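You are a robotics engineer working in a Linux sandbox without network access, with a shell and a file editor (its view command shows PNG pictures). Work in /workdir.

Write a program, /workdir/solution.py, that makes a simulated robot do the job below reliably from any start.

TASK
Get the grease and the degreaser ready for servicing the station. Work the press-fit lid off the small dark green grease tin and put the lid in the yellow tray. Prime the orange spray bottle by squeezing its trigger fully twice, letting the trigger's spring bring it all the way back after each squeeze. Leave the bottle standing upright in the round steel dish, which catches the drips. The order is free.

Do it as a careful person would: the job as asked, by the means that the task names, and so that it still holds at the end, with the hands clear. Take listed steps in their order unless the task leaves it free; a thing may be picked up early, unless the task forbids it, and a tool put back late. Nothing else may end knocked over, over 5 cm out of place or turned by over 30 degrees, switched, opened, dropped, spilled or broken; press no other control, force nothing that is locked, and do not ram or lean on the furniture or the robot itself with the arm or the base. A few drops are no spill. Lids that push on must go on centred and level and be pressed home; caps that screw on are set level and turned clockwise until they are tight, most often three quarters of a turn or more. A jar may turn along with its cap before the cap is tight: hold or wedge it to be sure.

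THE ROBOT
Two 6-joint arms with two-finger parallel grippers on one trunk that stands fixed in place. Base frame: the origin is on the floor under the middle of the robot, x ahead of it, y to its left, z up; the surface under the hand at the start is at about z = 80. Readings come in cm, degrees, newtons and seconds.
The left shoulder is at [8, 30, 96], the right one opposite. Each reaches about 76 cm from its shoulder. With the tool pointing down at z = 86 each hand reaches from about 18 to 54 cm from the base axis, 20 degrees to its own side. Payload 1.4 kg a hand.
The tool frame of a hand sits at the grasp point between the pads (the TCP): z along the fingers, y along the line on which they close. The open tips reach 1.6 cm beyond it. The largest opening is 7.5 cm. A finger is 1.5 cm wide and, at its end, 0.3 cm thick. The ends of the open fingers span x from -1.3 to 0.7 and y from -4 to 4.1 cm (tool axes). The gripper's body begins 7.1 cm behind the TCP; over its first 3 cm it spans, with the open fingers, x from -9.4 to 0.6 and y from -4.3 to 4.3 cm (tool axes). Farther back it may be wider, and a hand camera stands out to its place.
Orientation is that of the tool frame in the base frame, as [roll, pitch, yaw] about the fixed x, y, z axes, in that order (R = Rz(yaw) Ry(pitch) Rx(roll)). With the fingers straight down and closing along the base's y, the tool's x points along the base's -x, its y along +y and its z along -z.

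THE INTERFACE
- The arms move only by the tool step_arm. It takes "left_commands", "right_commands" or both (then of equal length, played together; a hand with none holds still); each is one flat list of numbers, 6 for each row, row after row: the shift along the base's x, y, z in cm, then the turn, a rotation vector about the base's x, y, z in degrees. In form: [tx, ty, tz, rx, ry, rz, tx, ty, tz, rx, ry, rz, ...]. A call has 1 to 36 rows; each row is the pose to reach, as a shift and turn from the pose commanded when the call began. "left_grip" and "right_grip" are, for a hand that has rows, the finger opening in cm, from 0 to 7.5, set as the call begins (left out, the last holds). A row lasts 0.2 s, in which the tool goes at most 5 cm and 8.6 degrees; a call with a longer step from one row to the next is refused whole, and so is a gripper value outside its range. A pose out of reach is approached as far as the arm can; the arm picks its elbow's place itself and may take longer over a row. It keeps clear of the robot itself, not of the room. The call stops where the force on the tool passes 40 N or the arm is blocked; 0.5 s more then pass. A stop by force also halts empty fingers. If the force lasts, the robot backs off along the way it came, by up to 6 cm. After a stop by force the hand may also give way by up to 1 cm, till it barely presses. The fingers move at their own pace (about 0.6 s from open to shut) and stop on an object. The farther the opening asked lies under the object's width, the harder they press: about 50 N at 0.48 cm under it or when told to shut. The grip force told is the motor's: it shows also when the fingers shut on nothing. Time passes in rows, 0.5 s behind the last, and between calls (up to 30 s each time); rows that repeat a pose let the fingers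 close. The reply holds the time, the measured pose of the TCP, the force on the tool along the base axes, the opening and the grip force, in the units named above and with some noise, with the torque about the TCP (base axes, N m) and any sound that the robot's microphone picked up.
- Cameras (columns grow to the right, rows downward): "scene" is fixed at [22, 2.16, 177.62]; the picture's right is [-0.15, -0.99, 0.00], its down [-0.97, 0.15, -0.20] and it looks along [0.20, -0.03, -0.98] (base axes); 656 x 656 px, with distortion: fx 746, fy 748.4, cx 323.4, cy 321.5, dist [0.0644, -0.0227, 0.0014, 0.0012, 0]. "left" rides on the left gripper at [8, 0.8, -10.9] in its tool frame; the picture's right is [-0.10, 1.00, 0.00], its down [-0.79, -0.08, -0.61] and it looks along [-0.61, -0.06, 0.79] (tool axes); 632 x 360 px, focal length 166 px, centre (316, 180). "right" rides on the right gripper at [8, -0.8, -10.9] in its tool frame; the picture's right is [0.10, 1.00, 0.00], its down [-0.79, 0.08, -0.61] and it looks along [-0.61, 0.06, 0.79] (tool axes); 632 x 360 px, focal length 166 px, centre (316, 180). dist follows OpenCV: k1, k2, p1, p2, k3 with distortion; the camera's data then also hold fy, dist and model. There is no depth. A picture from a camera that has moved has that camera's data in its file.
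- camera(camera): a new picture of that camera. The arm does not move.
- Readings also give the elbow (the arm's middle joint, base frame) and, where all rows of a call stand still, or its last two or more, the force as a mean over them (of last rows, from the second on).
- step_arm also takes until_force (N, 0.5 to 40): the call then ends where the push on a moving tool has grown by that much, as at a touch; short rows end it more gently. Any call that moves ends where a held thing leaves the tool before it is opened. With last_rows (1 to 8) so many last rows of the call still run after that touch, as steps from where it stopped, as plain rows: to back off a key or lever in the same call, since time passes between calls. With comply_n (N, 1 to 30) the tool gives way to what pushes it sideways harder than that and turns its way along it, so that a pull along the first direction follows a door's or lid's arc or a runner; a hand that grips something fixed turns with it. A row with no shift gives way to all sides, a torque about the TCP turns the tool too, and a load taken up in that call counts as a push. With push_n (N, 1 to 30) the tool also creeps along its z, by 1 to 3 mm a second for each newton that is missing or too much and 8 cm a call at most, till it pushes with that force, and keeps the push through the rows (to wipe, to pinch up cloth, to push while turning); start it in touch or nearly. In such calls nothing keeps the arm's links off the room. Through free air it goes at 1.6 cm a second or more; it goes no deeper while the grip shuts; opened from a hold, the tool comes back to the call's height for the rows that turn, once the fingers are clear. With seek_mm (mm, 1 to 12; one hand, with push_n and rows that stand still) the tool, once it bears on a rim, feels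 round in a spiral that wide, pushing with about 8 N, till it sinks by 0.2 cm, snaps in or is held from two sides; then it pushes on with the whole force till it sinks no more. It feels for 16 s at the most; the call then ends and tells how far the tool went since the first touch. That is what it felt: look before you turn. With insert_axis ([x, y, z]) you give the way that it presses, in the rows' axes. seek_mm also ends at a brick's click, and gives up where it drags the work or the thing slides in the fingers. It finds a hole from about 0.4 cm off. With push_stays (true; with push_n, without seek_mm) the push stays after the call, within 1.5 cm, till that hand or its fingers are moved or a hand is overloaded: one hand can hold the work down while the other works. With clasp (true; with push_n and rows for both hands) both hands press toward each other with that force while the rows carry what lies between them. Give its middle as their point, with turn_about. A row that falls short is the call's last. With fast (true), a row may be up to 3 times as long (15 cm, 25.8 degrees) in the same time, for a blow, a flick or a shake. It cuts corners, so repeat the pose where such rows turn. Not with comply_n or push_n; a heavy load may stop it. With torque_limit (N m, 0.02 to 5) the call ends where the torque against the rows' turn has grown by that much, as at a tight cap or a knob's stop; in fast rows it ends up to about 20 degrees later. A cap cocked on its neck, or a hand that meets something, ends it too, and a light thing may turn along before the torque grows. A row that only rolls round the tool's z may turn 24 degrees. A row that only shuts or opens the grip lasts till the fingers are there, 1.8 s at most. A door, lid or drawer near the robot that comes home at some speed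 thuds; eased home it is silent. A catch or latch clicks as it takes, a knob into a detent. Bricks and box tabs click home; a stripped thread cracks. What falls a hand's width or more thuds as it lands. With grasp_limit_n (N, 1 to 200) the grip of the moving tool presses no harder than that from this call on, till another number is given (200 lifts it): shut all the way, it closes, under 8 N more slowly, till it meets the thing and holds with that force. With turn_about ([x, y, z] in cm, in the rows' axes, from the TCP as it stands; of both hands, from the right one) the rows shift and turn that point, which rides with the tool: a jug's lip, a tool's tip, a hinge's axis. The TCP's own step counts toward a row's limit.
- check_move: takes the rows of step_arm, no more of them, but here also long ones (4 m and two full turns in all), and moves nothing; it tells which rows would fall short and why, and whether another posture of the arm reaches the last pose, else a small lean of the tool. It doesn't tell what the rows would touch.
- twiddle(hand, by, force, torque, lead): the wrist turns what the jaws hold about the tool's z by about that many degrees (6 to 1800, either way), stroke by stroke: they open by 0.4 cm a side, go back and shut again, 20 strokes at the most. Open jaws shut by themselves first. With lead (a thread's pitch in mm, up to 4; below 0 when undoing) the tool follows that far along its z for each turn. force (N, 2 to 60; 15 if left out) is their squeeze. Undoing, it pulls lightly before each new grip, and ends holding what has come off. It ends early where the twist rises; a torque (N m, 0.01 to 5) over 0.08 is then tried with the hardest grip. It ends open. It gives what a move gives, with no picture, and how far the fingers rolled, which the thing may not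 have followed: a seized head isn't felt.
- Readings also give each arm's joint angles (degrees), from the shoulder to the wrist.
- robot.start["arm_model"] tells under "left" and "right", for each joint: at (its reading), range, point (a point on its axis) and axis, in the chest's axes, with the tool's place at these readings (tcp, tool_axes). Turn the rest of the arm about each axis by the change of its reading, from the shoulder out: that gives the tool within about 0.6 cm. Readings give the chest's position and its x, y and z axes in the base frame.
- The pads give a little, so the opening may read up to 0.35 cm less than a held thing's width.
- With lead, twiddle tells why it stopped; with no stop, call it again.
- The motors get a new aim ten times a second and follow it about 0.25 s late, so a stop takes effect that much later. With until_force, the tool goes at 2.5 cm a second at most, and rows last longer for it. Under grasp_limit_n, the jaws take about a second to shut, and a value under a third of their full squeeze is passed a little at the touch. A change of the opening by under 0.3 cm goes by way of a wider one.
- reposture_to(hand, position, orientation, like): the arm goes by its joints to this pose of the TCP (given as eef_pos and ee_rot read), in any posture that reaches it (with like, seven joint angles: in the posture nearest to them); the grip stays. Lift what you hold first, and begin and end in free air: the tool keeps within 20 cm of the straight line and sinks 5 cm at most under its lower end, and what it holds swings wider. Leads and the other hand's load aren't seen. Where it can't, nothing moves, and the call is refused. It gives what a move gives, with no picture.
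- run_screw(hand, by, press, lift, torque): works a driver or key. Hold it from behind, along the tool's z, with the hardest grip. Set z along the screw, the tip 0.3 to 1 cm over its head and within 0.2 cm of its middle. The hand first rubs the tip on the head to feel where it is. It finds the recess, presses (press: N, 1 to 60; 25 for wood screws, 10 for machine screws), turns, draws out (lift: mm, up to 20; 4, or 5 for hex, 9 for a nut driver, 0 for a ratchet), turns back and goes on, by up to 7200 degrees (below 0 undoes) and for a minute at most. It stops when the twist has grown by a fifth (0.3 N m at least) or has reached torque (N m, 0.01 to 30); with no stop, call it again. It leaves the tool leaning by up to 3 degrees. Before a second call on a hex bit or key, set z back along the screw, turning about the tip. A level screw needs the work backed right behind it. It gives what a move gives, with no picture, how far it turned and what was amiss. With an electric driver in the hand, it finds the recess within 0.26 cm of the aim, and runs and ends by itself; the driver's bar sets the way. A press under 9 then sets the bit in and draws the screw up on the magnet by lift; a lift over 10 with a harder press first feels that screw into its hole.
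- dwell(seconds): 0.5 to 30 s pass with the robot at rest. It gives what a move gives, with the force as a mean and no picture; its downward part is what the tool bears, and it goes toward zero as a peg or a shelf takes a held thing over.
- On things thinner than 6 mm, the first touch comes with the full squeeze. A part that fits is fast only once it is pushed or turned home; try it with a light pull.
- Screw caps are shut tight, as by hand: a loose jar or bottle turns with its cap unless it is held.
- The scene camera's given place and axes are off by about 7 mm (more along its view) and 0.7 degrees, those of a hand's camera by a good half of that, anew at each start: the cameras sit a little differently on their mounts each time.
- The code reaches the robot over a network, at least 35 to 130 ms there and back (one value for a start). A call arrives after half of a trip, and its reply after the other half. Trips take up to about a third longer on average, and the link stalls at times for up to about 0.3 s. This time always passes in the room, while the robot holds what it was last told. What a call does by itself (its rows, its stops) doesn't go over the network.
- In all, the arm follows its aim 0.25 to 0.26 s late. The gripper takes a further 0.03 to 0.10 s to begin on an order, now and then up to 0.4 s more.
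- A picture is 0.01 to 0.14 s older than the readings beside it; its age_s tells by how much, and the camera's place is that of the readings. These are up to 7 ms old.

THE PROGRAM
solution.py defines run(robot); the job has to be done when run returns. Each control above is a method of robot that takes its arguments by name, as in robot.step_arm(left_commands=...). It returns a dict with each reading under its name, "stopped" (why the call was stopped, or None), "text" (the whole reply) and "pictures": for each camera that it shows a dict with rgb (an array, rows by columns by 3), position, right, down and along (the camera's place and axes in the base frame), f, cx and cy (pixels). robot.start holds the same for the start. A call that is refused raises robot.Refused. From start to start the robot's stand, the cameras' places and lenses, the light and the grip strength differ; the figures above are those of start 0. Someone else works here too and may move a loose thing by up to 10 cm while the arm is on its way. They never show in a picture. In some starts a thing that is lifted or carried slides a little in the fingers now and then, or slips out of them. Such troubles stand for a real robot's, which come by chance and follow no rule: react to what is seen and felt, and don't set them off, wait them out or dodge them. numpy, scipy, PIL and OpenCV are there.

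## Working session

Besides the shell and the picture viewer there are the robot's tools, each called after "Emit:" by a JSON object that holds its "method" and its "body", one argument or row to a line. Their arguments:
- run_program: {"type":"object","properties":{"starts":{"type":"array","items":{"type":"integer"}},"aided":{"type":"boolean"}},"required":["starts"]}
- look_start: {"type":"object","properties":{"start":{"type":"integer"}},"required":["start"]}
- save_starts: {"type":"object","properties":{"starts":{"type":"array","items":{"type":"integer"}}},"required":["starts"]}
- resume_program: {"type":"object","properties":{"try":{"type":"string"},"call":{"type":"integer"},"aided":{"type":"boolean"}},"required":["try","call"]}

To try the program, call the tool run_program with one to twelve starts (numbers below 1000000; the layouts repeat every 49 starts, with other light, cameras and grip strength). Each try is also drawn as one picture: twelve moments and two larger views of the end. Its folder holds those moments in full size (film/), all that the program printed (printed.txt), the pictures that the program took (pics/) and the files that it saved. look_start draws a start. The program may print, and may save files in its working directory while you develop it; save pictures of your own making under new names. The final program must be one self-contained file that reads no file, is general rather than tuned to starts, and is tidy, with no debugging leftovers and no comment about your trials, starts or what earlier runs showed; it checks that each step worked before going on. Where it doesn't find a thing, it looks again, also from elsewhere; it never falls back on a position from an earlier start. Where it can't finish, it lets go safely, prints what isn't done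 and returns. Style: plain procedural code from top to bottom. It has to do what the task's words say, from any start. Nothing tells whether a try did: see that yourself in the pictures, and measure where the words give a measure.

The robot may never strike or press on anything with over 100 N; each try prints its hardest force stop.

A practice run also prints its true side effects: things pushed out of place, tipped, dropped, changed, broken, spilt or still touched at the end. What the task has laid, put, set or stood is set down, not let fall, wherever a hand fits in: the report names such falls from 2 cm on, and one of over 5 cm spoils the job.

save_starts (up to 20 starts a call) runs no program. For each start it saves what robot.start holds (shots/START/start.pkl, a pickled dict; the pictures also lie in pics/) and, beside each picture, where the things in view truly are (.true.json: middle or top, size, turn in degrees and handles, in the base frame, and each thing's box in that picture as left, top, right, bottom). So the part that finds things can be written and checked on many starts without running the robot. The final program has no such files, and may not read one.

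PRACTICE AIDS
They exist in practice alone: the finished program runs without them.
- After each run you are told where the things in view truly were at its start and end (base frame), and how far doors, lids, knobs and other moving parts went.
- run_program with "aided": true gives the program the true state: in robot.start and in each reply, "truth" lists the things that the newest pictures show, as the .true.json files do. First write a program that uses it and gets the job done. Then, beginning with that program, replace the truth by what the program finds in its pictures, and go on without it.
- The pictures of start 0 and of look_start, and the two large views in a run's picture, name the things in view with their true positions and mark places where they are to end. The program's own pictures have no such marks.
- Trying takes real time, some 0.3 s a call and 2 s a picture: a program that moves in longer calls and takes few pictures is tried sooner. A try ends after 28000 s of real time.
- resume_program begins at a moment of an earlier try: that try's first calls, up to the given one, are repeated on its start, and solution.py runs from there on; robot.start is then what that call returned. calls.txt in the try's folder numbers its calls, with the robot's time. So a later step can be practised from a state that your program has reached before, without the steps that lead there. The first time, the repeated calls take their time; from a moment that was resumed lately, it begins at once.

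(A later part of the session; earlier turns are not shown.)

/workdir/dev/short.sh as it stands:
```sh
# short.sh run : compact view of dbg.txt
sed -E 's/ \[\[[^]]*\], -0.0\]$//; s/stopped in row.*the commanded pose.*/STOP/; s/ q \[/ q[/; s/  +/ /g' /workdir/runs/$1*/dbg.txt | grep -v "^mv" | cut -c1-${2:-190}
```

```bash
cd /workdir/dev; wc -l a_vision.py b_arm.py c_main.py; sh short.sh 040_start106 200 | head -120
```

```text
  346 a_vision.py
  186 b_arm.py
  529 c_main.py
 1061 total
calib left [-0.05 0.16 -0.38] 1.00
calib right [ 0.08 0.53 -0.62] 0.98
find#0 dish 0.80 [ 50.5 -27.75 80. ] 0.0 
find#1 bottle 0.85 [ 47.04 -10.88 80. ] 88 0.31 [47.08 19.41 80. ] 225 
find#2 bottle 0.86 [ 47.08 -10.87 80. ] 88 0.41 [48.68 15.01 80. ] 193 
see#3 t 11.0 r bottle [ 45.83 -10.15 78.97] [2.14 0.61] 97 | 0.81 d 1.8 tip [ 0.6 9.58 16.59] w 4.19 
see#4 t 16.9 r bottle [ 45.74 -10.3 79.13] [3.18 0.65] 96 | 0.78 d 0.2 tip [ 0.18 3.08 15.33] w 4.19 
see#5 t 20.6 r bottle [ 45.61 -10.33 79.18] [3.74 0.78] 96 | 0.74 d 0.1 tip [ 0.05 1.37 15.42] w 4.19 
see#6 t 24.1 r bottle [ 45.57 -10.48 79.21] [3.82 1.14] 104 | 0.68 d 0.2 tip [ 0.19 0.04 15.34] w 4.19 
see#7 t 28.1 r bottle [ 45.36 -10.71 79.32] [5.32 2.02] 112 | 0.66 d 0.3 tip [-0.04 0.31 15.23] w 4.19 
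see#8 t 31.9 r bottle [ 45.65 -10.5 79.37] [5.92 0.93] 101 | 0.66 d 0.4 tip [-0.07 -0.57 15.05] w 4.19 
grip r t 35.8 p [46.25, -10.38, 94.5] F [-2.7, -1.0, 0.6] w 3.25 37.8 q[36, 10, 142, -52, 121, 5] 
see#9 t 35.8 r bottle [ 45.51 -10.6 79.46] [7.01 1.37] 105 | 0.68 d 0.4 tip [-0.12 -0.46 14.95] w 3.25 
see#10 t 42.0 r bottle [ 43.47 -11.75 83.5 ] [12.5 5.18] 105 | 0.71 d 3.1 tip [-0.03 0.02 17.33] w 3.3 
see#11 t 45.3 r bottle [ 46.54 -10.56 87.49] [2.28 1.43] 97 | 0.68 d 0.2 tip [-0.02 0.13 17.2 ] w 3.3 
see#12 t 48.5 r bottle [ 45.63 -10.22 86.9 ] [4.54 0.54] 99 | 0.69 d 0.4 tip [ 0.04 0.28 17.22] w 3.3 
watch 0.47 0.50 [ 50.75 -27.75 80. ] 
see#14 t 53.9 r bottle [ 47.81 -27.31 84.47] [ 7.24 -1.01] 98 | 0.63 d 0.1 tip [ 0.05 0.25 17.2 ] w 3.3 
see#15 t 57.1 r bottle [ 48.42 -28.04 85.88] [5.88 0.61] 99 | 0.65 d 0.3 tip [ 0.07 0.34 17.21] w 3.27 
watch 0.52 0.43 [ 51. -28. 80.] 
note r t 62.6 p [48.75, -27.11, 98.84] F [0.4, -0.4, -3.9] w 3.27 38.8 q[19, 13, 149, -81, 132, -4] ['right hand out of reach, approached as far as the arm can: row 10 (row 10: joint 4 at its end (1 i
see#17 t 62.6 r bottle [ 49.98 -27.98 81.79] [1.41 0.77] 91 | 0.64 d 0.4 tip [ 0.02 0.2 17.23] w 3.27 
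see#18 t 66.1 r bottle [ 48.48 -29.48 80.29] [1.41 0.77] 91 | 0.00 d 2.6 tip [ 1.47 -1.28 21.01] w 3.58 
note r t 67.9 p [49.04, -27.02, 101.76] F [-2.0, 0.6, 0.8] w 3.58 0.0 q[19, 13, 148, -88, 132, -3] ['right hand out of reach, approached as far as the arm can: row 3 (row 3: joint 4 at its end (1 is a
see#19 t 67.9 r bottle [ 48.48 -29.48 80.29] [1.41 0.77] 91 | 0.00 d 2.6 tip [ 1.51 -1.47 21.87] w 3.58 
note r t 69.5 p [49.22, -27.08, 101.19] F [-2.6, -0.6, 1.3] w 3.58 0.0 q[19, 14, 148, -88, 131, -3] ['right hand out of reach, approached as far as the arm can: row 3 (row 3: joint 4 at its end (1 is 
see#20 t 69.5 r bottle [ 48.48 -29.48 80.29] [1.41 0.77] 91 | 0.00 d 2.6 tip [ 1.47 -1.68 21.29] w 3.58 
note r t 71.1 p [49.4, -27.12, 100.79] F [-2.9, -0.8, 0.8] w 3.58 0.1 q[18, 15, 148, -88, 130, -2] ['right hand out of reach, approached as far as the arm can: row 3 (row 3: joint 4 at its end (1 is a
see#21 t 71.1 r bottle [ 48.48 -29.48 80.29] [1.41 0.77] 91 | 0.00 d 2.6 tip [ 1.43 -1.87 20.88] w 3.58 
note r t 72.7 p [49.49, -27.31, 100.28] F [-1.7, 0.6, 2.2] w 3.58 0.1 q[18, 15, 148, -88, 130, -2] ['right hand out of reach, approached as far as the arm can: row 3 (row 3: joint 4 at its end (1 is a
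see#22 t 72.7 r bottle [ 48.48 -29.48 80.29] [1.41 0.77] 91 | 0.00 d 2.6 tip [ 1.24 -1.97 20.36] w 3.58 
note r t 74.2 p [49.71, -27.55, 99.55] F [-0.7, 0.5, 1.5] w 3.58 0.0 q[17, 16, 148, -87, 130, -1] ['right hand out of reach, approached as far as the arm can: row 3 (row 3: joint 4 at its end (1 is at
see#23 t 75.2 r bottle [ 48.48 -29.48 80.29] [1.41 0.77] 91 | 0.00 d 2.6 tip [ 1.06 -2.2 19.62] w 4.17 
note r t 76.8 p [49.8, -27.55, 98.89] F [-2.9, 0.5, -0.2] w 4.17 0.1 q[17, 18, 148, -88, 130, -1] ['right hand out of reach, approached as far as the arm can: row 3 (row 3: joint 4 at its end (1 is at
see#24 t 76.8 r bottle [ 49.48 -28.48 81.79] [1.41 0.77] 91 | 0.00 d 0.7 tip [ 0.06 -1.34 17.4 ] w 4.17 
note r t 78.3 p [49.98, -27.69, 98.5] F [-1.2, 0.1, 2.1] w 4.17 0.0 q[17, 18, 148, -88, 129, 0] ['right hand out of reach, approached as far as the arm can: row 3 (row 3: joint 4 at its end (1 is at t
see#25 t 78.3 r bottle [ 48.98 -27.98 81.79] [1.41 0.77] 91 | 0.00 d 1.0 tip [-0.59 -2.02 17. ] w 4.17 
note r t 80.0 p [50.07, -27.92, 97.8] F [-1.3, 0.3, 2.9] w 4.17 0.1 q[16, 19, 148, -87, 129, 1] ['right hand out of reach, approached as far as the arm can: row 4 (row 4: joint 4 at its end (1 is at t
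see#26 t 80.0 r bottle [ 48.48 -29.48 80.29] [1.41 0.77] 91 | 0.00 d 2.6 tip [ 0.65 -2.61 17.81] w 4.17 
see#27 t 81.3 r bottle [ 48.48 -29.48 80.29] [1.41 0.77] 91 | 0.00 d 2.6 tip [ 0.73 -2.84 17.3 ] w 4.17 
note r t 83.2 p [50.11, -27.65, 97.13] F [2.4, -0.9, -1.0] w 4.17 0.1 q[17, 20, 148, -88, 129, 1] ['right hand out of reach, approached as far as the arm can: row 1 (row 1: joint 4 at its end (1 is at
note r t 84.9 p [48.41, -27.0, 97.08] F [3.0, -0.2, -1.9] w 4.17 0.1 q[19, 18, 151, -88, 131, 1] ['right hand out of reach, approached as far as the arm can: row 1 (row 1: joint 4 at its end (1 is at 
note r t 85.7 p [47.63, -26.63, 97.35] F [2.6, 0.1, -2.5] w 4.17 0.0 q[20, 16, 152, -88, 133, 1] ['right hand out of reach, approached as far as the arm can: row 1 (row 1: joint 4 at its end (1 is at 
note r t 86.5 p [46.86, -26.36, 97.04] F [2.0, 0.6, -2.9] w 4.17 0.1 q[21, 15, 154, -88, 134, 1] ['right hand out of reach, approached as far as the arm can: row 1 (row 1: joint 4 at its end (1 is at 
note r t 88.0 p [36.75, -28.37, 99.28] F [5.1, 0.8, -3.3] w 4.17 0.1 q[27, -13, 175, -82, 140, 1] ['right hand out of reach, approached as far as the arm can: row 4 (row 4: joint 3 at its end (1 is at
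find#28 dish 0.35 [48. 18.25 80. ] 0.0 
find#29 bottle 0.26 [ 52.6 -30.08 80. ] 311 0.43 [48.11 14.98 81.4 ] 189 
find#30 bottle 0.26 [ 52.6 -30.08 80. ] 311 0.43 [48.11 14.99 81.4 ] 189 
find#31 bottle 
find#32 bottle 0.33 [ 42.97 -25.91 80. ] 156 
Starting a step anew: the bottle was not found
 l t 110.0 p [31.03, 33.96, 99.08] F [1.3, -1.2, 1.6] w 7.5 0.0 q[-10, -17, 117, 56, 86, -9] 
 r t 110.0 p [32.82, -34.12, 100.25] F [0.8, 1.5, 3.6] w 4.17 0.1 q[-20, -58, 164, -5, 70, -4] 
('degreaser bottle', '') ('grease tin', '') ('grease tin lid', '')
find#34 dish 0.34 [48. 18.25 80. ] 0.0 
find#35 bottle 0.26 [ 52.6 -30.08 80. ] 311 0.43 [48.11 14.98 81.4 ] 189 
find#36 bottle 0.26 [ 52.6 -30.08 80. ] 311 0.43 [48.11 14.98 81.4 ] 189 
find#37 bottle 
find#38 bottle 0.32 [ 42.93 -26.03 80. ] 152 
Starting a step anew: the bottle was not found
 l t 128.2 p [31.09, 33.74, 99.14] F [2.3, -0.5, 1.5] w 7.5 0.0 q[-10, -17, 117, 56, 86, -8] 
 r t 128.2 p [32.8, -34.15, 100.19] F [1.9, -2.4, 2.2] w 4.17 0.1 q[-20, -58, 164, -5, 70, -4] 
('degreaser bottle', '') ('grease tin', '') ('grease tin lid', '')
find#40 dish 0.35 [48. 18.25 80. ] 0.0 
find#41 bottle 0.26 [ 52.6 -30.08 80. ] 311 0.42 [48.11 14.98 81.4 ] 189 
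find#42 bottle 0.26 [ 52.6 -30.08 80. ] 311 0.43 [48.11 14.98 81.4 ] 189 
find#43 bottle 
find#44 bottle 0.34 [ 42.94 -25.96 80. ] 152 
Starting a step anew: the bottle was not found
 l t 145.3 p [31.18, 33.92, 99.02] F [2.3, 0.6, 2.0] w 7.5 0.1 q[-10, -17, 117, 55, 86, -9] 
 r t 145.3 p [33.0, -34.04, 100.31] F [1.7, 0.1, 3.6] w 4.17 0.1 q[-20, -58, 164, -6, 70, -4] 
('degreaser bottle', '') ('grease tin', '') ('grease tin lid', '')
find#46 dish 0.35 [48. 18.25 80. ] 0.0 
find#47 bottle 0.26 [ 52.6 -30.08 80. ] 311 0.42 [48.11 14.98 81.4 ] 189 
find#48 bottle 0.26 [ 52.6 -30.08 80. ] 311 0.43 [48.11 14.98 81.4 ] 189 
find#49 bottle 
find#50 bottle 0.31 [ 42.65 -25.92 80. ] 152 
Starting a step anew: the bottle was not found
 l t 162.2 p [31.12, 34.02, 99.13] F [1.4, -0.5, 1.3] w 7.5 0.1 q[-10, -16, 117, 56, 86, -9] 
 r t 162.2 p [32.76, -34.15, 100.2] F [0.9, 2.7, 3.6] w 4.17 0.1 q[-20, -58, 164, -4, 70, -4] 
('degreaser bottle', '') ('grease tin', '') ('grease tin lid', '')
find#52 dish 0.35 [48. 18.25 80. ] 0.0 
find#53 bottle 0.26 [ 52.6 -30.08 80. ] 311 0.43 [48.11 14.98 81.4 ] 189 
find#54 bottle 0.26 [ 52.6 -30.08 80. ] 311 0.43 [48.11 14.98 81.4 ] 189 
find#55 bottle 
find#56 bottle 0.32 [ 42.98 -26.05 80. ] 152 
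Starting a step anew: the bottle was not found
 l t 179.6 p [31.04, 33.84, 99.09] F [2.0, -0.3, 1.8] w 7.5 0.1 q[-10, -17, 117, 56, 86, -9] 
 r t 179.6 p [32.86, -34.03, 100.3] F [1.0, -1.5, 3.5] w 4.17 0.1 q[-20, -58, 164, -5, 70, -4] 
('degreaser bottle', '') ('grease tin', '') ('grease tin lid', '')
find#58 dish 0.35 [48. 18.25 80. ] 0.0 
find#59 bottle 0.26 [ 52.6 -30.08 80. ] 311 0.43 [48.11 14.98 81.4 ] 189 
find#60 bottle 0.26 [ 52.6 -30.08 80. ] 311 0.43 [48.11 14.98 81.4 ] 189 
find#61 bottle 
find#62 bottle 0.31 [ 42.47 -25.98 80. ] 152 
Starting a step anew: the bottle was not found
 l t 197.6 p [31.07, 33.82, 98.98] F [1.0, -0.4, 0.4] w 7.5 0.0 q[-10, -17, 117, 55, 86, -9] 
 r t 197.6 p [32.8, -34.16, 100.33] F [2.7, 0.6, 2.9] w 4.17 0.1 q[-20, -59, 164, -5, 70, -4] 
('degreaser bottle', '') ('grease tin', '') ('grease tin lid', '')
find#64 dish 0.34 [48. 18.25 80. ] 0.0 
find#65 bottle 0.26 [ 52.6 -30.08 80. ] 311 0.43 [48.1 14.98 81.4 ] 189 
find#66 bottle 0.26 [ 52.6 -30.08 80. ] 311 0.43 [48.1 14.98 81.4 ] 189 
find#67 bottle 
find#68 bottle 0.31 [ 42.93 -25.93 80. ] 152 
Starting a step anew: the bottle was not found
 l t 217.6 p [31.04, 34.0, 99.02] F [2.1, -0.4, 1.3] w 7.5 0.0 q[-10, -17, 117, 56, 86, -9] 
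 r t 217.6 p [32.87, -34.17, 100.18] F [2.2, 0.5, 3.4] w 4.17 0.0 q[-20, -58, 164, -5, 71, -4] 
('degreaser bottle', '') ('grease tin', '') ('grease tin lid', '')
find#70 dish 0.35 [48. 18.25 80. ] 0.0 
find#71 bottle 0.26 [ 52.6 -30.08 80. ] 311 0.43 [48.11 14.98 81.4 ] 189 
find#72 bottle 0.26 [ 52.6 -30.08 80. ] 311 0.43 [48.11 14.98 81.4 ] 189 
find#73 bottle 
find#74 bottle 0.31 [ 42.61 -25.77 80. ] 156 
Starting a step anew: the bottle was not found
 l t 239.3 p [30.92, 33.91, 98.99] F [2.1, -0.8, 1.1] w 7.5 0.0 q[-10, -17, 117, 56, 86, -9] 
 r t 239.3 p [32.92, -34.16, 100.2] F [1.8, 0.0, 3.2] w 4.17 0.0 q[-20, -58, 164, -5, 71, -4] 
('degreaser bottle', '') ('grease tin', '') ('grease tin lid', '')
find#76 dish 0.34 [48. 18.25 80. ] 0.0 
find#77 bottle 0.26 [ 52.6 -30.08 80. ] 311 0.43 [48.1 14.99 81.4 ] 189 
find#78 bottle 0.26 [ 52.6 -30.08 80. ] 311 0.43 [48.11 14.98 81.4 ] 189 
```

```bash
cd /workdir/dev; cat c_main.py
```

```text
# Finding things

SHOULDER = {"left": np.array([6.0, 30.0, 0.0]), "right": np.array([6.0, -30.0, 0.0])}
PARK = {"left": ([31, 34, 99], facing(0, 25)), "right": ([33, -34, 100], facing(0, 80))}
LOOKOUT = {"left": ([30, 14, 104], facing(-15, 10)), "right": ([27, -18, 106], facing(10, 10))}
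CANS = {"tin": TIN, "open tin": OPEN_TIN, "lid": LID}

# What has been done, where the things in the hands are to be put down, and how the two arms' readings differ.
known = {"squeezes": 0, "opened": False, "arm offset": (np.zeros(3), np.eye(3))}


def bearing(hand, place):
    return np.degrees(np.arctan2(*(place - SHOULDER[hand])[1::-1]))


def distance(hand, place):
    return np.linalg.norm((place - SHOULDER[hand])[:2])


def apart(one, other):
    return np.linalg.norm(one[:2] - other[:2])


def park(robot, hand):
    place, rot = pose(hand)
    if np.linalg.norm(place - PARK[hand][0]) > 4:
        if hand == "right" and place[1] > -28:
            move(robot, hand, [min(place[0], 33), place[1] - 3, max(place[2], 99)], rot)
        move(robot, hand, *PARK[hand])


def find(cam, thing, near=(45, 0), within=99):
    """The pose of a thing on the bench, or None."""
    if thing == "bottle":
        finds, least = [found for floor in (0, DISH_FLOOR)
                        for found in find_coloured(cam, "orange", BOTTLE, range(0, 360, 15), WHITE_HEAD, 6, floor)
                        if (apart(found[1], known["dish"]) < 7) == (floor > 0)], 0.65
    elif thing == "tray":
        finds, least = find_coloured(cam, "yellow", TRAY, range(-45, 45, 15)), 0.3
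    elif thing == "dish":
        finds, least = [find_dish(cam, near, within)], 0.3
    elif thing == "open tin":
        finds, least = find_coloured(cam, "tan", GREASE), 0.6
    elif thing == "lid":
        finds, least = [found for found in find_coloured(cam, "green", LID)
                        if apart(found[1], known["open tin"]) > 3.5 and apart(found[1], known["tray"][0]) < 28], 0.7
    else:
        finds, least = find_coloured(cam, "green", TIN), 0.7
    print(f'find#{len(LOG)-1}',thing,*['%.2f %s %s'%f for f in finds],truth({'bottle':'degreaser bottle','tin':'grease tin','open tin':'grease tin','lid':'grease tin lid','tray':'reject tray','dish':'steel parts dish'}[thing])) #DBG
    finds = [found for found in finds if found[0] > least and apart(found[1], near) < within]
    if not finds:
        return None
    _, place, yaw = max(finds, key=lambda found: found[0])
    return place, turn(yaw * UP)


def survey(robot, thing):
    """Find a thing with the scene camera; failing that, look again past parked arms, then with their cameras."""
    found = find(look(robot, "scene"), thing)
    if found is None:
        for hand in PARK:
            park(robot, hand)
        found = find(look(robot, "scene"), thing)
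    for hand in LOOKOUT:
        if found is None:
            settle(robot, hand, *LOOKOUT[hand], within=1)
            found = find(look(robot, hand), thing)
            park(robot, hand)
    if found is None:
        raise Trouble(f"the {thing} was not found")
    return found


def see(robot, hand, thing, place, rot, half=1.5, lean=2, needed=True):
    """A thing's pose by a hand's camera, within half of the expected one, which stands if none is needed."""
    cam, least = look(robot, hand), 0.45
    if thing == "bottle":
        fit = fit_coloured(cam, "orange", BOTTLE, place, rot, [half] * 3, blades(hand), WHITE_HEAD, (0, -12, 12))
    elif thing == "tray":
        fit = fit_coloured(cam, "yellow", TRAY, place, rot, (half, half, 2), blades(hand), (), (0, -25, 25))
    else:
        other = [(blade - carried(name)[0]) @ carried(name)[1]
                 for name in cargo if name != hand and cargo[name] == thing for blade in blades(name)]
        fit = fit_can(cam, CANS[thing], place, rot, half, lean, blades(hand), other)
        least = 0.45 if np.linalg.norm(fit[1] - place) < 1 else 0.6
    p,r=pose(hand); s_,p_,r_=fit; LOG[-1][1]['fit']=({'bottle':BOTTLE,'tray':TRAY,**CANS}[thing],p_,r_) #DBG
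    print(f'see#{len(LOG)-1} t',now['time_s'],hand[0],thing,p_,r_[:2,2]*57,'%.0f'%np.degrees(np.arctan2(r_[1,0],r_[0,0])),'| %.2f'%s_,'d %.1f'%np.linalg.norm(p_-place),'tip',r_.T@(p+1.6*r[:,2]-p_),'w',opening(hand),*[truth(n) for n in {'bottle':['degreaser bottle','degreaser bottle trigger'],'tin':['grease tin'],'open tin':['grease tin'],'lid':['grease tin lid'],'tray':['reject tray']}[thing]]) #DBG
    if fit[0] >= least:
        return fit[1:]
    if needed:
        raise Trouble(f"the {hand} camera did not find the {thing} where it was expected")
    return place, rot


def check_hold(robot, hand):
    """Look at the thing in a hand and note its hold anew; gives how far it has slid."""
    expected = carried(hand)
    place, rot = see(robot, hand, cargo[hand], *expected, half=2, lean=4, needed=False)
    note_hold(hand, cargo[hand], place, rot)
    return np.linalg.norm(place - expected[0])


def carry(robot, hand, place, rot, within=0.4, pace=1.5):
    """Bring the thing in a hand to a pose, making up for slides."""
    for _ in range(3):
        settle(robot, hand, *pose_for(hand, place, rot), within=within, pace=pace)
        if check_hold(robot, hand) < 0.6:
            break


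# The bottle

# A grasp on the bottle: the tips how far to the nozzle's side, how high and how far past its middle, and how far
# the fingers point down. Pointing down keeps the loaded wrist off its stop, but brings the blades near the head.
COLLAR = 0.1, 15.15, 0.95, 6
TRIGGER = 1.65, 15.1, 0.85, 0
CARRY_HEIGHT = 7


def bottle_grasp(place, rot, grasp, back):
    along, height, depth, dip = grasp
    way = rot[:, 1] * np.sign(rot[:, 1] @ (place - SHOULDER["right"]))
    tool = np.c_[-rot[:, 2], np.cross(rot[:, 2], way), way] @ turn([0, dip, 0])
    return place + along * rot[:, 0] + height * rot[:, 2] + depth * way - (1.6 + back) * tool[:, 2], tool


def reach_bottle(robot, spot, rot, grasp, width):
    """Bring the open fingers round the bottle's neck in stages, checking by camera at each.

    Gives the bottle's place as the scene camera last saw it, and its pose as the right hand saw it untouched.
    """
    for _ in range(3):
        move(robot, "right", *bottle_grasp(spot, rot, grasp, 11), width=width)
        before, (spot, rot) = spot, survey(robot, "bottle")
        if np.linalg.norm(spot - before) < 1:
            break
    place, rot = see(robot, "right", "bottle", spot, rot, half=4)
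    for back, within in ((4, 0.8), (2.4, 0.3), (1.1, 0.3), (0, 0.3)):
        if back > 2:
            tool = bottle_grasp(place, rot, grasp, back)[1]
        for _ in range(4):
            settle(robot, "right", bottle_grasp(place, rot, grasp, back)[0], tool, pace=0.6 + back / 2)
            place, rot = see(robot, "right", "bottle", place, rot)
            miss = (bottle_grasp(place, rot, grasp, back)[0] - pose("right")[0]) @ tool
            if np.linalg.norm(miss * [0.8, 1, 0.5]) < within:
                break
        if back > 2:
            standing = place, rot
    return spot, *standing


def centre_on_bottle(robot, place, rot, grasp):
    """Shift the open fingers across till neither of them touches the bottle's neck or the head above it."""
    for _ in range(5):
        place, rot = see(robot, "right", "bottle", place, rot, needed=False)
        here, tool = pose("right")
        down, aside, _ = (bottle_grasp(place, rot, grasp, 0)[0] - here) @ tool
        if down < 0.5 and abs(aside) < 0.25:
            break
        shift(robot, "right", tool @ [max(down, 0), aside, 0], pace=0.4)
    return place, rot


def heave_bottle(robot, place, rot):
    """Carry the bottle in few brisk moves: the arm trails so far under it that a slow finish counts as blocked."""
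    for _ in range(4):
        if np.linalg.norm(carried("right")[0] - place) > 1.2:
            move(robot, "right", *pose_for("right", place, rot), pace=1.5)
            check_hold(robot, "right")


def set_bottle_down(robot):
    """Lower the bottle, hand its weight over before the fingers open, and draw back."""
    goal, rot = known["bottle"]
    heave_bottle(robot, np.r_[goal[:2], carried("right")[0][2]], rot)
    (here, turned), (place, tool) = pose("right"), pose_for("right", goal, rot)
    lowered = np.r_[place - here, spin_between(turned, tool)]
    relieved = lowered + known["empty lag"] - lag("right")
    shift(robot, "right", relieved[:3], relieved[3:], via=[lowered - [0, 0, 0.5, 0, 0, 0]], pace=0.6)
    check_hold(robot, "right")
    place, rot = carried("right")
    for width in (opening("right") + 0.35, 4.2):
        release(robot, "right", width)
        place, rot = centre_on_bottle(robot, place, rot, COLLAR)
    withdraw(robot, "right", 10)


def dish_has_moved(robot):
    """Look for the dish, which the arm may partly hide, and follow it if it clearly shows at another place."""
    cam = look(robot, "scene")
    value = blur(cam["rgb"], 0.7).max(2)
    hand_or_bottle = (value < 0.5 * np.percentile(value, 75)) | colour_mask(cam, "orange")
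    stays, moved = find_dish(cam, known["dish"], 1), find_dish(cam, known["dish"], 13, hand_or_bottle)
    print('watch %.2f %.2f'%(stays[0],moved[0]),moved[1],truth('steel parts dish')) #DBG
    if moved[0] < max(0.28, stays[0] + 0.06):
        return False
    known["dish"] = moved[1]
    return True


def hover_over_dish(robot, offset, rot):
    """Carry the bottle over the dish, checking that the dish stays put; gives the place on its floor to stand it.

    The offset leads from a place as the scene camera sees it to that place as the right hand sees it.
    """
    lead = -0.8 * rot[:, 0] * [1, 1, 0]  # squeezing draws the bottle back by this
    for _ in range(3):
        goal = known["dish"] + offset + lead
        heave_bottle(robot, goal + CARRY_HEIGHT * UP, rot)
        if not dish_has_moved(robot):
            break
    return goal + DISH_FLOOR * UP


def stand_bottle_in_dish(robot):
    known["dish"], _ = survey(robot, "dish")
    spot, rot = survey(robot, "bottle")
    if apart(spot, known["dish"]) < 3.5:
        return True
    spot, place, rot = reach_bottle(robot, spot, rot, COLLAR, 4.2)
    grip(robot, "right", 0, grasp_limit_n=40, rest=5)
    show('right','grip') #DBG
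    if not 2.3 < opening("right") < 3.7:
        raise Trouble("the fingers missed the bottle's collar")
    known["bottle"], known["empty lag"] = (place, rot), lag("right")
    note_hold("right", "bottle", place, rot)
    check_hold(robot, "right")
    for height in (1.5, 3):
        move(robot, "right", *pose_for("right", place + height * UP, rot), pace=1)
    heave_bottle(robot, place + CARRY_HEIGHT * UP, rot)
    dish_has_moved(robot)
    known["bottle"] = hover_over_dish(robot, place - spot, rot), rot
    set_bottle_down(robot)
    park(robot, "right")
    return False


def prime_bottle(robot):
    if known["squeezes"] >= 2:
        return True
    known["dish"], _ = survey(robot, "dish")
    _, place, rot = reach_bottle(robot, *survey(robot, "bottle"), TRIGGER, 7.5)
    while known["squeezes"] < 2:
        grip(robot, "right", 6.7)
        shift(robot, "right", -0.5 * rot[:, 0], pace=0.1, rest=3, width=0, grasp_limit_n=30)
        show('right','squeeze') #DBG
        full = "click" in now["text"] or 4.5 < opening("right") < 5.1
        known["squeezes"] += full
        see(robot, "right", "bottle", place, rot, needed=False) #DBG
        for width in (5.7, 6.2, 6.8, 7.5):
            shift(robot, "right", 0.2 * rot[:, 0], width=width)
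        place, rot = centre_on_bottle(robot, place, rot, TRIGGER)
        if not full:
            raise Trouble("the trigger did not go all the way in")
    withdraw(robot, "right", 10)
    park(robot, "right")
    return False


# The tin

# A grasp on the tin or the lid: heading and tilt in its frame, the tips' height, and how far they pass its axis.
BY_THE_BODY = 90, 96, 1.3, 0.5
TOP_GRIP = 3.95
HAND_OVER_WIDTH = 6.0  # opened wider, the left fingers would touch the right hand


def by_the_top(height=TOP_GRIP):
    return 0, known["tilt"], height, 0


def can_grasp(place, rot, grasp, back=0):
    heading, tilt, height, depth = grasp
    tool = rot @ facing(heading, tilt)
    return place + height * rot[:, 2] - (1.6 - depth + back) * tool[:, 2], tool


def take_can(robot, hand, thing, place, rot, grasp, width, needed=True):
    """Close in on the tin or the lid in stages, checking by camera at each, and grip it."""
    settle(robot, hand, *can_grasp(place, rot, grasp, 7.5), within=1, width=width)
    place, _ = see(robot, hand, thing, place, rot, half=3.5, lean=5, needed=needed)
    for back, within, half, lean in ((4.5, 0.6, 1.5, 5), (2, 0.35, 1, 2), (0, 0.3, 1, 2)):
        for _ in range(4):
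            settle(robot, hand, *can_grasp(place, rot, grasp, back), pace=1)
            place, rot = see(robot, hand, thing, place, rot, half, lean, needed)
            if np.linalg.norm(can_grasp(place, rot, grasp, back)[0] - pose(hand)[0]) < within:
                break
    grip(robot, hand, 0, grasp_limit_n=40, rest=5)
    show(hand,'grip') #DBG
    if not 4.0 < opening(hand) < 4.9:
        raise Trouble(f"the {hand} fingers missed the {thing}")
    note_hold(hand, thing, *see(robot, hand, thing, place, rot, half=1, needed=False))


def tilt_to_reach(place):
    return np.clip(20 + 2.2 * (distance("left", place) - 51), 20, 50)


def pick_up(robot, thing, spot, heading, height=TOP_GRIP):
    """Lift the tin or the lid just off the bench with the left hand."""
    known["tilt"] = tilt_to_reach(spot)
    take_can(robot, "left", thing, spot, turn(heading * UP), by_the_top(height), 7.5)
    place, rot = carried("left")
    known["bench for left"] = place[2]
    if thing != "lid":
        known["left home"] = place + known.setdefault("tin's spot", spot) - spot, rot
    move(robot, "left", *pose_for("left", place + 1.5 * UP, rot), pace=0.8)


def meeting_pose(home, rot, dish):
    """A pose low over the bench that both arms reach, leaning so that the right camera clears the bench."""
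    def cost(place):
        excess = [distance("left", place) - 49, distance("right", place) - 64, 27 - (place - dish)[1]]
        return np.linalg.norm(place - home) + 5 * np.maximum(excess, 0).sum()

    place = min(home + grid((14, 14, 0), 1), key=cost)
    return place + 4.5 * UP, rot @ turn([-30, 0, 0]) @ turn([0, min(known["tilt"] - 32, 0), 0])


def tin_for_left():
    """The pose of the tin in the right hand, as the left arm's readings would have it."""
    place, rot = carried("right")
    return place + known["arm offset"][0], known["arm offset"][1] @ rot


def pull_lid_off(robot):
    """With the body in the right hand, draw the lid off along the tin's axis with the left."""
    check_hold(robot, "left")
    (place, rot), (there, turned) = carried("left"), carried("right")
    known["arm offset"] = place - there, rot @ turned.T
    tips = (pose("left")[0] + 1.6 * pose("left")[1][:, 2] - place) @ rot
    if abs(tips[0]) > 1.4 or tips[2] > 4.7:  # the tin has slid too far for a good hold on its lid
        release(robot, "left", HAND_OVER_WIDTH)
        withdraw(robot, "left", 6)
        take_can(robot, "left", "tin", *tin_for_left(), by_the_top(), HAND_OVER_WIDTH)
    for hand in cargo:
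        grip(robot, hand, 0, grasp_limit_n=200)
    commanded, level = dict(aims), {hand: pose(hand)[1] for hand in cargo}
    for pulled in range(18):
        for hand, way in (("left", rot[:, 2]), ("right", np.zeros(3))):
            shift(robot, hand, way, 0.7 * spin_between(pose(hand)[1], level[hand]), pace=0.5)
        place, turned = carried("left")
        gap = (place - tin_for_left()[0]) @ rot[:, 2]
        print('   gap %.2f'%gap,now['left_force'],opening('left'),opening('right')) #DBG
        if gap > (3.5 if pulled < 12 else 2):
            note_hold("left", "lid", place + LID_SEAT * turned[:, 2], turned)
            cargo["right"], known["opened"] = "open tin", True
            return
    for hand, (place, turned) in commanded.items():
        shift(robot, hand, place - aims[hand][0], spin_between(aims[hand][1], turned), pace=1)
    raise Trouble("the lid did not come off")


def lay_lid_down(robot, needed=True):
    """Lower the lid into the tray till the fingertips are at its floor, and leave it there."""
    tray, rot = known["tray"]
    tool = facing(bearing("left", tray), max(min(known["tilt"], 42), tilt_to_reach(tray)))
    for _ in range(3):
        settle(robot, "left", tray + 10 * UP, tool, within=1.2, pace=2)
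        before = tray
        known["tray"] = tray, rot = see(robot, "left", "tray", tray, rot, half=12, needed=needed)
        if apart(tray, before) < 3:
            break
    for height, within in ((3, 0.6), (TRAY_FLOOR + 0.4, 0.35)):
        tips = np.r_[tray[:2], known["bench for left"] + height]
        settle(robot, "left", tips - 1.6 * tool[:, 2], tool, within=within, pace=1)
    show('left','lid down'); look(robot,'left'); print(truth('grease tin lid')) #DBG
    release(robot, "left", 5.9)
    for rise in (4, 10):
        move(robot, "left", pose("left")[0] + rise * UP, tool, pace=rise / 3)


def put_tin_back(robot):
    """Stand the tin that the left hand holds at its home."""
    home, rot = known["left home"]
    carry(robot, "left", home + 1.5 * UP, rot, pace=1)
    settle(robot, "left", *pose_for("left", home - 0.1 * UP, rot), within=0.3, pace=0.5)
    show('left','tin down'); look(robot,'left'); print(truth('grease tin')) #DBG
    release(robot, "left", 5.4, 7)
    withdraw(robot, "left", 8)
    park(robot, "left")


def hand_tin_back(robot):
    """Pass the tin to the left hand, which can get down to the bench with it held upright."""
    check_hold(robot, "right")
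    take_can(robot, "left", cargo["right"], *tin_for_left(), by_the_top(), HAND_OVER_WIDTH, needed=False)
    release(robot, "right", 5.2, 7.5)
    withdraw(robot, "right", 9)
    park(robot, "right")


def open_tin(robot):
    if known["opened"] or find(look(robot, "scene"), "open tin"):
        return True
    known["tray"] = survey(robot, "tray")
    dish, _ = survey(robot, "dish")
    spot, _ = survey(robot, "tin")
    heading = (bearing("left", spot) + bearing("right", spot) - 90) / 2
    move(robot, "right", [30, -14, 98], facing(45, 70), width=7.5)
    pick_up(robot, "tin", spot, heading)
    place, rot = meeting_pose(*known["left home"], dish)
    move(robot, "left", *pose_for("left", np.r_[place[:2], carried("left")[0][2]], carried("left")[1]), pace=1.5)
    carry(robot, "left", place, rot, pace=1)
    take_can(robot, "right", "tin", *carried("left"), BY_THE_BODY, 7.5)
    place, rot = pose("right")
    pull_lid_off(robot)
    show('right','popped'); look(robot,'right'); print(truth('grease tin')) #DBG
    move(robot, "right", place - 3 * rot[:, 2], rot, pace=1)
    lay_lid_down(robot)
    settle(robot, "right", place, rot, within=1, pace=1)
    hand_tin_back(robot)
    put_tin_back(robot)
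    return False


def put_lid_in_tray(robot):
    known["open tin"], _ = survey(robot, "open tin")
    known["tray"] = survey(robot, "tray")
    spot, _ = survey(robot, "lid")
    if apart(spot, known["tray"][0]) < 4.3:
        return True
    pick_up(robot, "lid", spot, bearing("left", spot), 0.35)
    lay_lid_down(robot)
    park(robot, "left")
    return False


def return_tin(robot):
    spot, _ = survey(robot, "open tin")
    if apart(spot, known.setdefault("tin's spot", spot)) < 3:
        return True
    pick_up(robot, "open tin", spot, bearing("left", spot), 3)
    put_tin_back(robot)
    return False


# The job

# Each step, with the one that has to be done before it. The bottle goes first: it stands in the right hand's way.
STEPS = [("stand the bottle in the dish", stand_bottle_in_dish, None),
         ("squeeze the trigger twice", prime_bottle, stand_bottle_in_dish),
         ("take the lid off the tin", open_tin, stand_bottle_in_dish),
         ("put the lid in the tray", put_lid_in_tray, open_tin),
         ("leave the tin standing in its place", return_tin, open_tin)]


def clear_empty_hands(robot):
    for hand in PARK:
        if hand not in cargo and np.linalg.norm(pose(hand)[0] - PARK[hand][0]) > 4:
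            if opening(hand) > 1.2:
                release(robot, hand, min(1.3 * opening(hand), 7.5))
            withdraw(robot, hand, 9)
            park(robot, hand)


def put_down_in_place(robot):
    if cargo.get("right") == "bottle":
        set_bottle_down(robot)
    if cargo.get("left") == "lid":
        lay_lid_down(robot, needed=False)
    if len(cargo) == 2:
        del cargo["right"]
        clear_empty_hands(robot)
    if "right" in cargo:
        hand_tin_back(robot)
    if "left" in cargo:
        put_tin_back(robot)


def put_down_here(robot):
    for hand in list(cargo):
        height = carried(hand)[0][2] - BENCH
        del cargo[hand]
        shift(robot, hand, -max(height - 0.5, 0) * UP, pace=0.5)


def let_go(robot):
    """After a mishap, put down whatever is still held and park both hands."""
    for put_down in 3 * [put_down_in_place] + 3 * [put_down_here]:
        try:
            clear_empty_hands(robot)
            put_down(robot)
            clear_empty_hands(robot)
            return
        except (Trouble, robot.Refused) as why:
            print("While letting go:", why)


def attempt(robot, step):
    """Repeat a step till it finds, on a fresh look, that its work is done."""
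    for _ in range(5):
        try:
            if step(robot):
                return True
        except (Trouble, robot.Refused) as why:
            print("Starting a step anew:", why)
            dump(robot) #DBG
            let_go(robot)
    return False


def get_ready(robot):
    """Calibrate the hands' cameras, against another background if need be, and park the hands."""
    for hand in PARK:
        if not calibrate(hand, robot.camera(camera=hand)["pictures"][hand]):
            settle(robot, hand, *LOOKOUT[hand], within=1, width=7.5)
            calibrate(hand, robot.camera(camera=hand)["pictures"][hand])
    move(robot, "left", *PARK["left"])
    move(robot, "right", [33, -34, 99], facing(0, 15))
    move(robot, "right", *PARK["right"])
    return True


def run(robot):
    now.update(robot.start)
    aims.update({hand: pose(hand) for hand in PARK})
    done = set()
    if attempt(robot, get_ready):
        for _ in range(2):  # the second round checks that everything still holds
            done = {None}
            for _, step, earlier in STEPS:
                if earlier in done and attempt(robot, step):
                    done.add(step)
    undone = [name for name, step, _ in STEPS if step not in done]
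    print("Not done: " + "; ".join(undone) if undone else "The job is done.")
    dump() #DBG
```

```bash
cd /workdir/dev; cat b_arm.py; cat short.sh fits.py full.py; ls -d ../*/ | head; ls ../*040_start106* ../tries/040_start106 2>/dev/null | head -20
```

```text
# Arms and hand cameras

import pickle #DBG
np.set_printoptions(precision=2,suppress=True,linewidth=200) #DBG
LOG=[] #DBG
import builtins; TXT=[] #DBG
def print(*a): #DBG
    TXT.append(' '.join(map(str,a))) #DBG
    if str(a[0]).startswith(('Starting','While','Not done','The job')): builtins.print('t',now['time_s'],'#',len(LOG),*a) #DBG
def dump(robot=None): #DBG
    if robot: look(robot,'scene'); show('left'); show('right'); print(*[(n,truth(n)) for n in('degreaser bottle','grease tin','grease tin lid')]) #DBG
    pickle.dump(LOG,open('log.pkl','wb')); open('dbg.txt','w').write('\n'.join(TXT)) #DBG
def show(h,tag=''): #DBG
    r=now; print(f"{tag:10s}",h[0],'t',r['time_s'],'p',r[h+'_eef_pos'],'F',r[h+'_force'],'w',r[h+'_gripper_width'],r[h+'_grip_force'],'q',np.round(np.array(r[h+'_joint angles'])[[0,1,3,4,5,6]]).astype(int).tolist(),r['stopped'] or '',[l for l in r['text'].split('\n') if not l.startswith(('left_','right_','chest','time_s')) and 'joints allow' not in l] or '') #DBG
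def truth(name): #DBG
    for x in now.get('truth') or []: #DBG
        if x['name']==name: return [x.get(k) for k in('centre','yaw','tilt','now') if k in x] #DBG
    return '' #DBG
now = {}      # the latest readings
aims = {}     # each hand's commanded pose
mounts = {}   # each hand camera's place and axes in its tool frame
cargo = {}    # the name of the thing that each hand holds
hold = {}     # that thing's pose in the tool frame


class Trouble(Exception):
    """A step did not work."""


def pose(hand):
    return (np.array(now[hand + "_eef_pos"], float),
            Rotation.from_euler("xyz", now[hand + "_ee_rot"], degrees=True).as_matrix())


def opening(hand):
    return now[hand + "_gripper_width"]


def facing(heading, tilt):
    """Tool axes with the fingers swung up from straight down by tilt, towards heading, closing level."""
    return turn([0, 0, heading]) @ turn([0, -tilt, 0]) @ np.diag([-1.0, 1.0, -1.0])


def spin_between(old, new):
    return Rotation.from_matrix(new @ old.T).as_rotvec(degrees=True)


def shift(robot, hand, by, spin=(0, 0, 0), via=(), pace=3.5, rest=0, width=None, **options):
    """Shift and turn the commanded pose at pace cm a row, by way of other shifts and turns, then rest some rows."""
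    rows, before = [np.zeros(6)], aims[hand]
    for stop in [*via, np.r_[by, spin]]:
        leg = stop - rows[-1]
        count = max(np.linalg.norm(leg[:3]) / pace, np.linalg.norm(leg[3:]) / min(7, 3 * pace))
        count = int(np.clip(np.ceil(count), 1, (36 - rest) // (len(via) + 1)))
        rows += list(np.linspace(rows[-1], stop, count + 1)[1:])
    options[hand + "_commands"] = np.ravel(rows[1:] + rest * rows[-1:]).tolist()
    if width is not None:
        options[hand + "_grip"] = float(width)
    now.update(robot.step_arm(**options))
    if 'reach' in now['text'] or 'heard' in now['text'] or now['stopped']: show(hand,'note') #DBG
    aims[hand] = before[0] + by, turn(spin) @ before[1]
    sagged = cargo.get(hand) == "bottle" and "blocked" in (now["stopped"] or "")
    if sagged:  # the command has fallen back to the trailing tool, which has then sunk by as much again
        trail = lag(hand) / 2
        aims[hand] = pose(hand)[0] + trail[:3], turn(trail[3:]) @ pose(hand)[1]
    elif now["stopped"]:
        aims[hand] = pose(hand)
    print('mv',hand[0],now['time_s'],'n',count,'by',np.array(by,float),np.round(spin,1),'lag',lag(hand).round(1),'p',pose(hand)[0],'q',np.round(np.array(now[hand+'_joint angles'])[[0,1,3,4,5,6]],1).tolist(),'w',opening(hand)) #DBG
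    lost = [f"the {cargo.pop(name)} slipped out of the {name} hand" for name in list(cargo) if opening(name) < 1.2]
    if lost or now["stopped"] and not sagged:
        raise Trouble(" and ".join(lost) or now["stopped"])


def move(robot, hand, place, rot, **options):
    here, turned = pose(hand)
    shift(robot, hand, place - here, spin_between(turned, rot), **options)


def settle(robot, hand, place, rot, within=0.15, **options):
    """Move, then make up for what friction and sag have left."""
    for _ in range(4):
        move(robot, hand, place, rot, **options)
        if np.linalg.norm(pose(hand)[0] - place) < within:
            break
    if np.linalg.norm(pose(hand)[0] - place) > within+.3: print('   settle',hand,pose(hand)[0]-place,spin_between(pose(hand)[1],rot)) #DBG


def lag(hand):
    """How far the commanded pose lies from the measured one, as a shift and a turn."""
    place, rot = pose(hand)
    return np.r_[aims[hand][0] - place, spin_between(rot, aims[hand][1])]


def grip(robot, hand, width, **options):
    shift(robot, hand, np.zeros(3), width=width, **options)


def withdraw(robot, hand, by):
    """Draw the fingers straight back, at first in short corrected steps so that the wrist does not lag."""
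    place, rot = pose(hand)
    for back in (0.6, 1.3, 2.1, 3, 4, by):
        move(robot, hand, place - back * rot[:, 2], rot, pace=2)


def note_hold(hand, thing, place, rot):
    here, turned = pose(hand)
    cargo[hand], hold[hand] = thing, (turned.T @ (place - here), turned.T @ rot)


def carried(hand):
    """The pose of the thing in a hand."""
    here, turned = pose(hand)
    return here + turned @ hold[hand][0], turned @ hold[hand][1]


def pose_for(hand, place, rot):
    """The pose of the tool that brings the thing in a hand to this pose."""
    turned = rot @ hold[hand][1].T
    return place - turned @ hold[hand][0], turned


def release(robot, hand, *widths):
    cargo.pop(hand, None)
    for width in widths:
        grip(robot, hand, width)


def blades(hand):
    """The two fingers as convex bodies in the base frame."""
    place, rot = pose(hand)
    corners = np.array([[0.6, 0, 1.6], [-0.7, 0, 1.6], [0.6, 0.25, 1.6], [0.6, 0, -6.5], [0.6, 2.6, -5],
                        [-7, 0, -6.5], [-7, 2.6, -6.5]]) + [0, opening(hand) / 2, 0]
    return [corners * [1, side, 1] @ rot.T + place for side in (-1, 1)]


def finger_edges(width):
    """Points on the fingers' outline in the tool frame, with the directions along it and out of it."""
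    lines = [((0.6, 0.32, 1.2), (0.6, 0.70, -0.92), 10, 1), ((0.6, 0.80, -1.25), (0.6, 2.21, -4.6), 14, 1),
             ((-0.84, 0.03, 1.41), (-2.1, 0.01, -0.3), 7, -1), ((-2.44, 0.03, -0.7), (-4.14, 0.13, -2.7), 7, -1)]
    rows = []
    for side in (-1, 1):
        for first, last, count, way in lines:
            first, last = (np.array([x, side * (width / 2 + y), z]) for x, y, z in (first, last))
            rows += [[point, last - first, [0, side * way, 0]] for point in np.linspace(first, last, count)]
        rows += [[[0.6, side * (width / 2 + y), 1.6], [0, 1, 0], [0, 0, 1]] for y in (0.06, 0.1, 0.14)]
    return np.array(rows).transpose(1, 0, 2)


def calibrate(hand, picture):
    """Find from the fingers' outline where the hand's camera sits on its mount; tells whether that worked."""
    place, rot = pose(hand)
    cam = dict(picture, position=rot.T @ (picture["position"] - place),
               **{axis: rot.T @ picture[axis] for axis in ("right", "down", "along")})
    value = blur(cam["rgb"], 0.7).max(2)
    dark = value < 1.5 * np.median(value[280:320, 270:360]) + 12
    points, along, out = finger_edges(opening(hand))
    pixels = project(cam, points)
    normals = (project(cam, points + 0.01 * along) - pixels)[:, ::-1] * [1, -1]
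    outward = np.sign((normals * (project(cam, points + 0.1 * out) - pixels)).sum(1))
    normals *= (outward / np.linalg.norm(normals, axis=1))[:, None]
    shifts = grid((1.4, 1.4, 1.4), 0.15)
    tried, soft = project(cam, points + shifts[:, None]), blur(dark, 1)
    error = shifts[(sample(soft, tried - 2 * normals) - sample(soft, tried + 2 * normals)).mean(1).argmax()]
    for reach in (3, 2):
        pixels = project(cam, points + error)
        offsets = mask_edges(cam, dark, pixels, normals, reach)
        hit, edges = np.isfinite(offsets), pixels + normals * offsets[:, None]
        error = least_squares(lambda e: np.r_[((project(cam, points + e) - edges) * normals).sum(1)[hit], e / 2],
                              error, loss="cauchy", f_scale=0.5).x
    mounts[hand] = dict(cam, position=cam["position"] - error)
    print('calib',hand,error,'%.2f'%hit.mean()) #DBG
    return hit.mean() > 0.7


def look(robot, name):
    reply = robot.camera(camera=name)
    cam = reply["pictures"][name]
    if 'truth' in reply: now['truth']=reply['truth'] #DBG
    if name != "scene":
        (place, rot), mount = pose(name), mounts[name]
        cam = dict(cam, position=place + rot @ mount["position"],
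                   **{axis: rot @ mount[axis] for axis in ("right", "down", "along")})
    LOG.append((name,{k:v for k,v in cam.items() if k!='rgb'},{k:v for k,v in now.items() if k not in('pictures','arm_model')},cam['rgb'])) #DBG
    return cam
# short.sh run : compact view of dbg.txt
sed -E 's/ \[\[[^]]*\], -0.0\]$//; s/stopped in row.*the commanded pose.*/STOP/; s/ q \[/ q[/; s/  +/ /g' /workdir/runs/$1*/dbg.txt | grep -v "^mv" | cut -c1-${2:-190}
import sys; from ut import *
exec(open('a_vision.py').read())
L=load(sys.argv[1]); idx=[int(a) for a in sys.argv[2:]] or [i for i,l in enumerate(L) if 'fit' in l[1]]
tiles=[]
for i in idx:
    n,c,r,rgb=L[i]; c=dict(c,rgb=rgb)
    if 'fit' in c:
        parts,place,rot=c['fit']; pts,pix,_=outline(c,parts,place,rot); m=pix if len(pix) else np.array([[316,180.]])
        ctr=(m.min(0)+m.max(0))/2; half=max((m.max(0)-m.min(0)).max()*.8,30)
    else: pix=np.zeros((0,2)); ctr=np.array([316,200]); half=80
    s=160/half; A=np.array([[s,0,160-s*ctr[0]],[0,s,160-s*ctr[1]]])
    im=cv2.warpAffine((255*(rgb/255)**.6).astype('u1'),A,(320,320),flags=cv2.INTER_CUBIC)
    for p in pix@A[:,:2].T+A[:,2]: cv2.circle(im,tuple(int(round(v)) for v in p),1,(255,0,0),-1)
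    cv2.putText(im,f'{i} {n}',(3,14),0,.5,(0,0,255),1); tiles.append(im)
while len(tiles)%4: tiles.append(tiles[0]*0)
save(np.vstack([np.hstack(tiles[k:k+4]) for k in range(0,len(tiles),4)]))
import sys; from ut import *
exec(open('a_vision.py').read())
L=load(sys.argv[1]); tiles=[]
for i in [int(a) for a in sys.argv[2:]]:
    n,c,r,rgb=L[i]; c=dict(c,rgb=rgb); im=(255*(rgb/255)**.8).astype('u1').copy()
    if 'fit' in c:
        for p in outline(c,*c['fit'])[1]: cv2.circle(im,tuple(int(round(v)) for v in p),1,(255,0,0),-1)
    if n=='scene': im=im[100:460,12:644].copy()
    cv2.putText(im,f'{i} {n}',(3,14),0,.5,(0,0,255),1); tiles.append(im)
while len(tiles)%2: tiles.append(tiles[0]*0)
save(np.vstack([np.hstack(tiles[k:k+2]) for k in range(0,len(tiles),2)]))
../dev/
../pics/
../runs/
../shots/
../start0/
```

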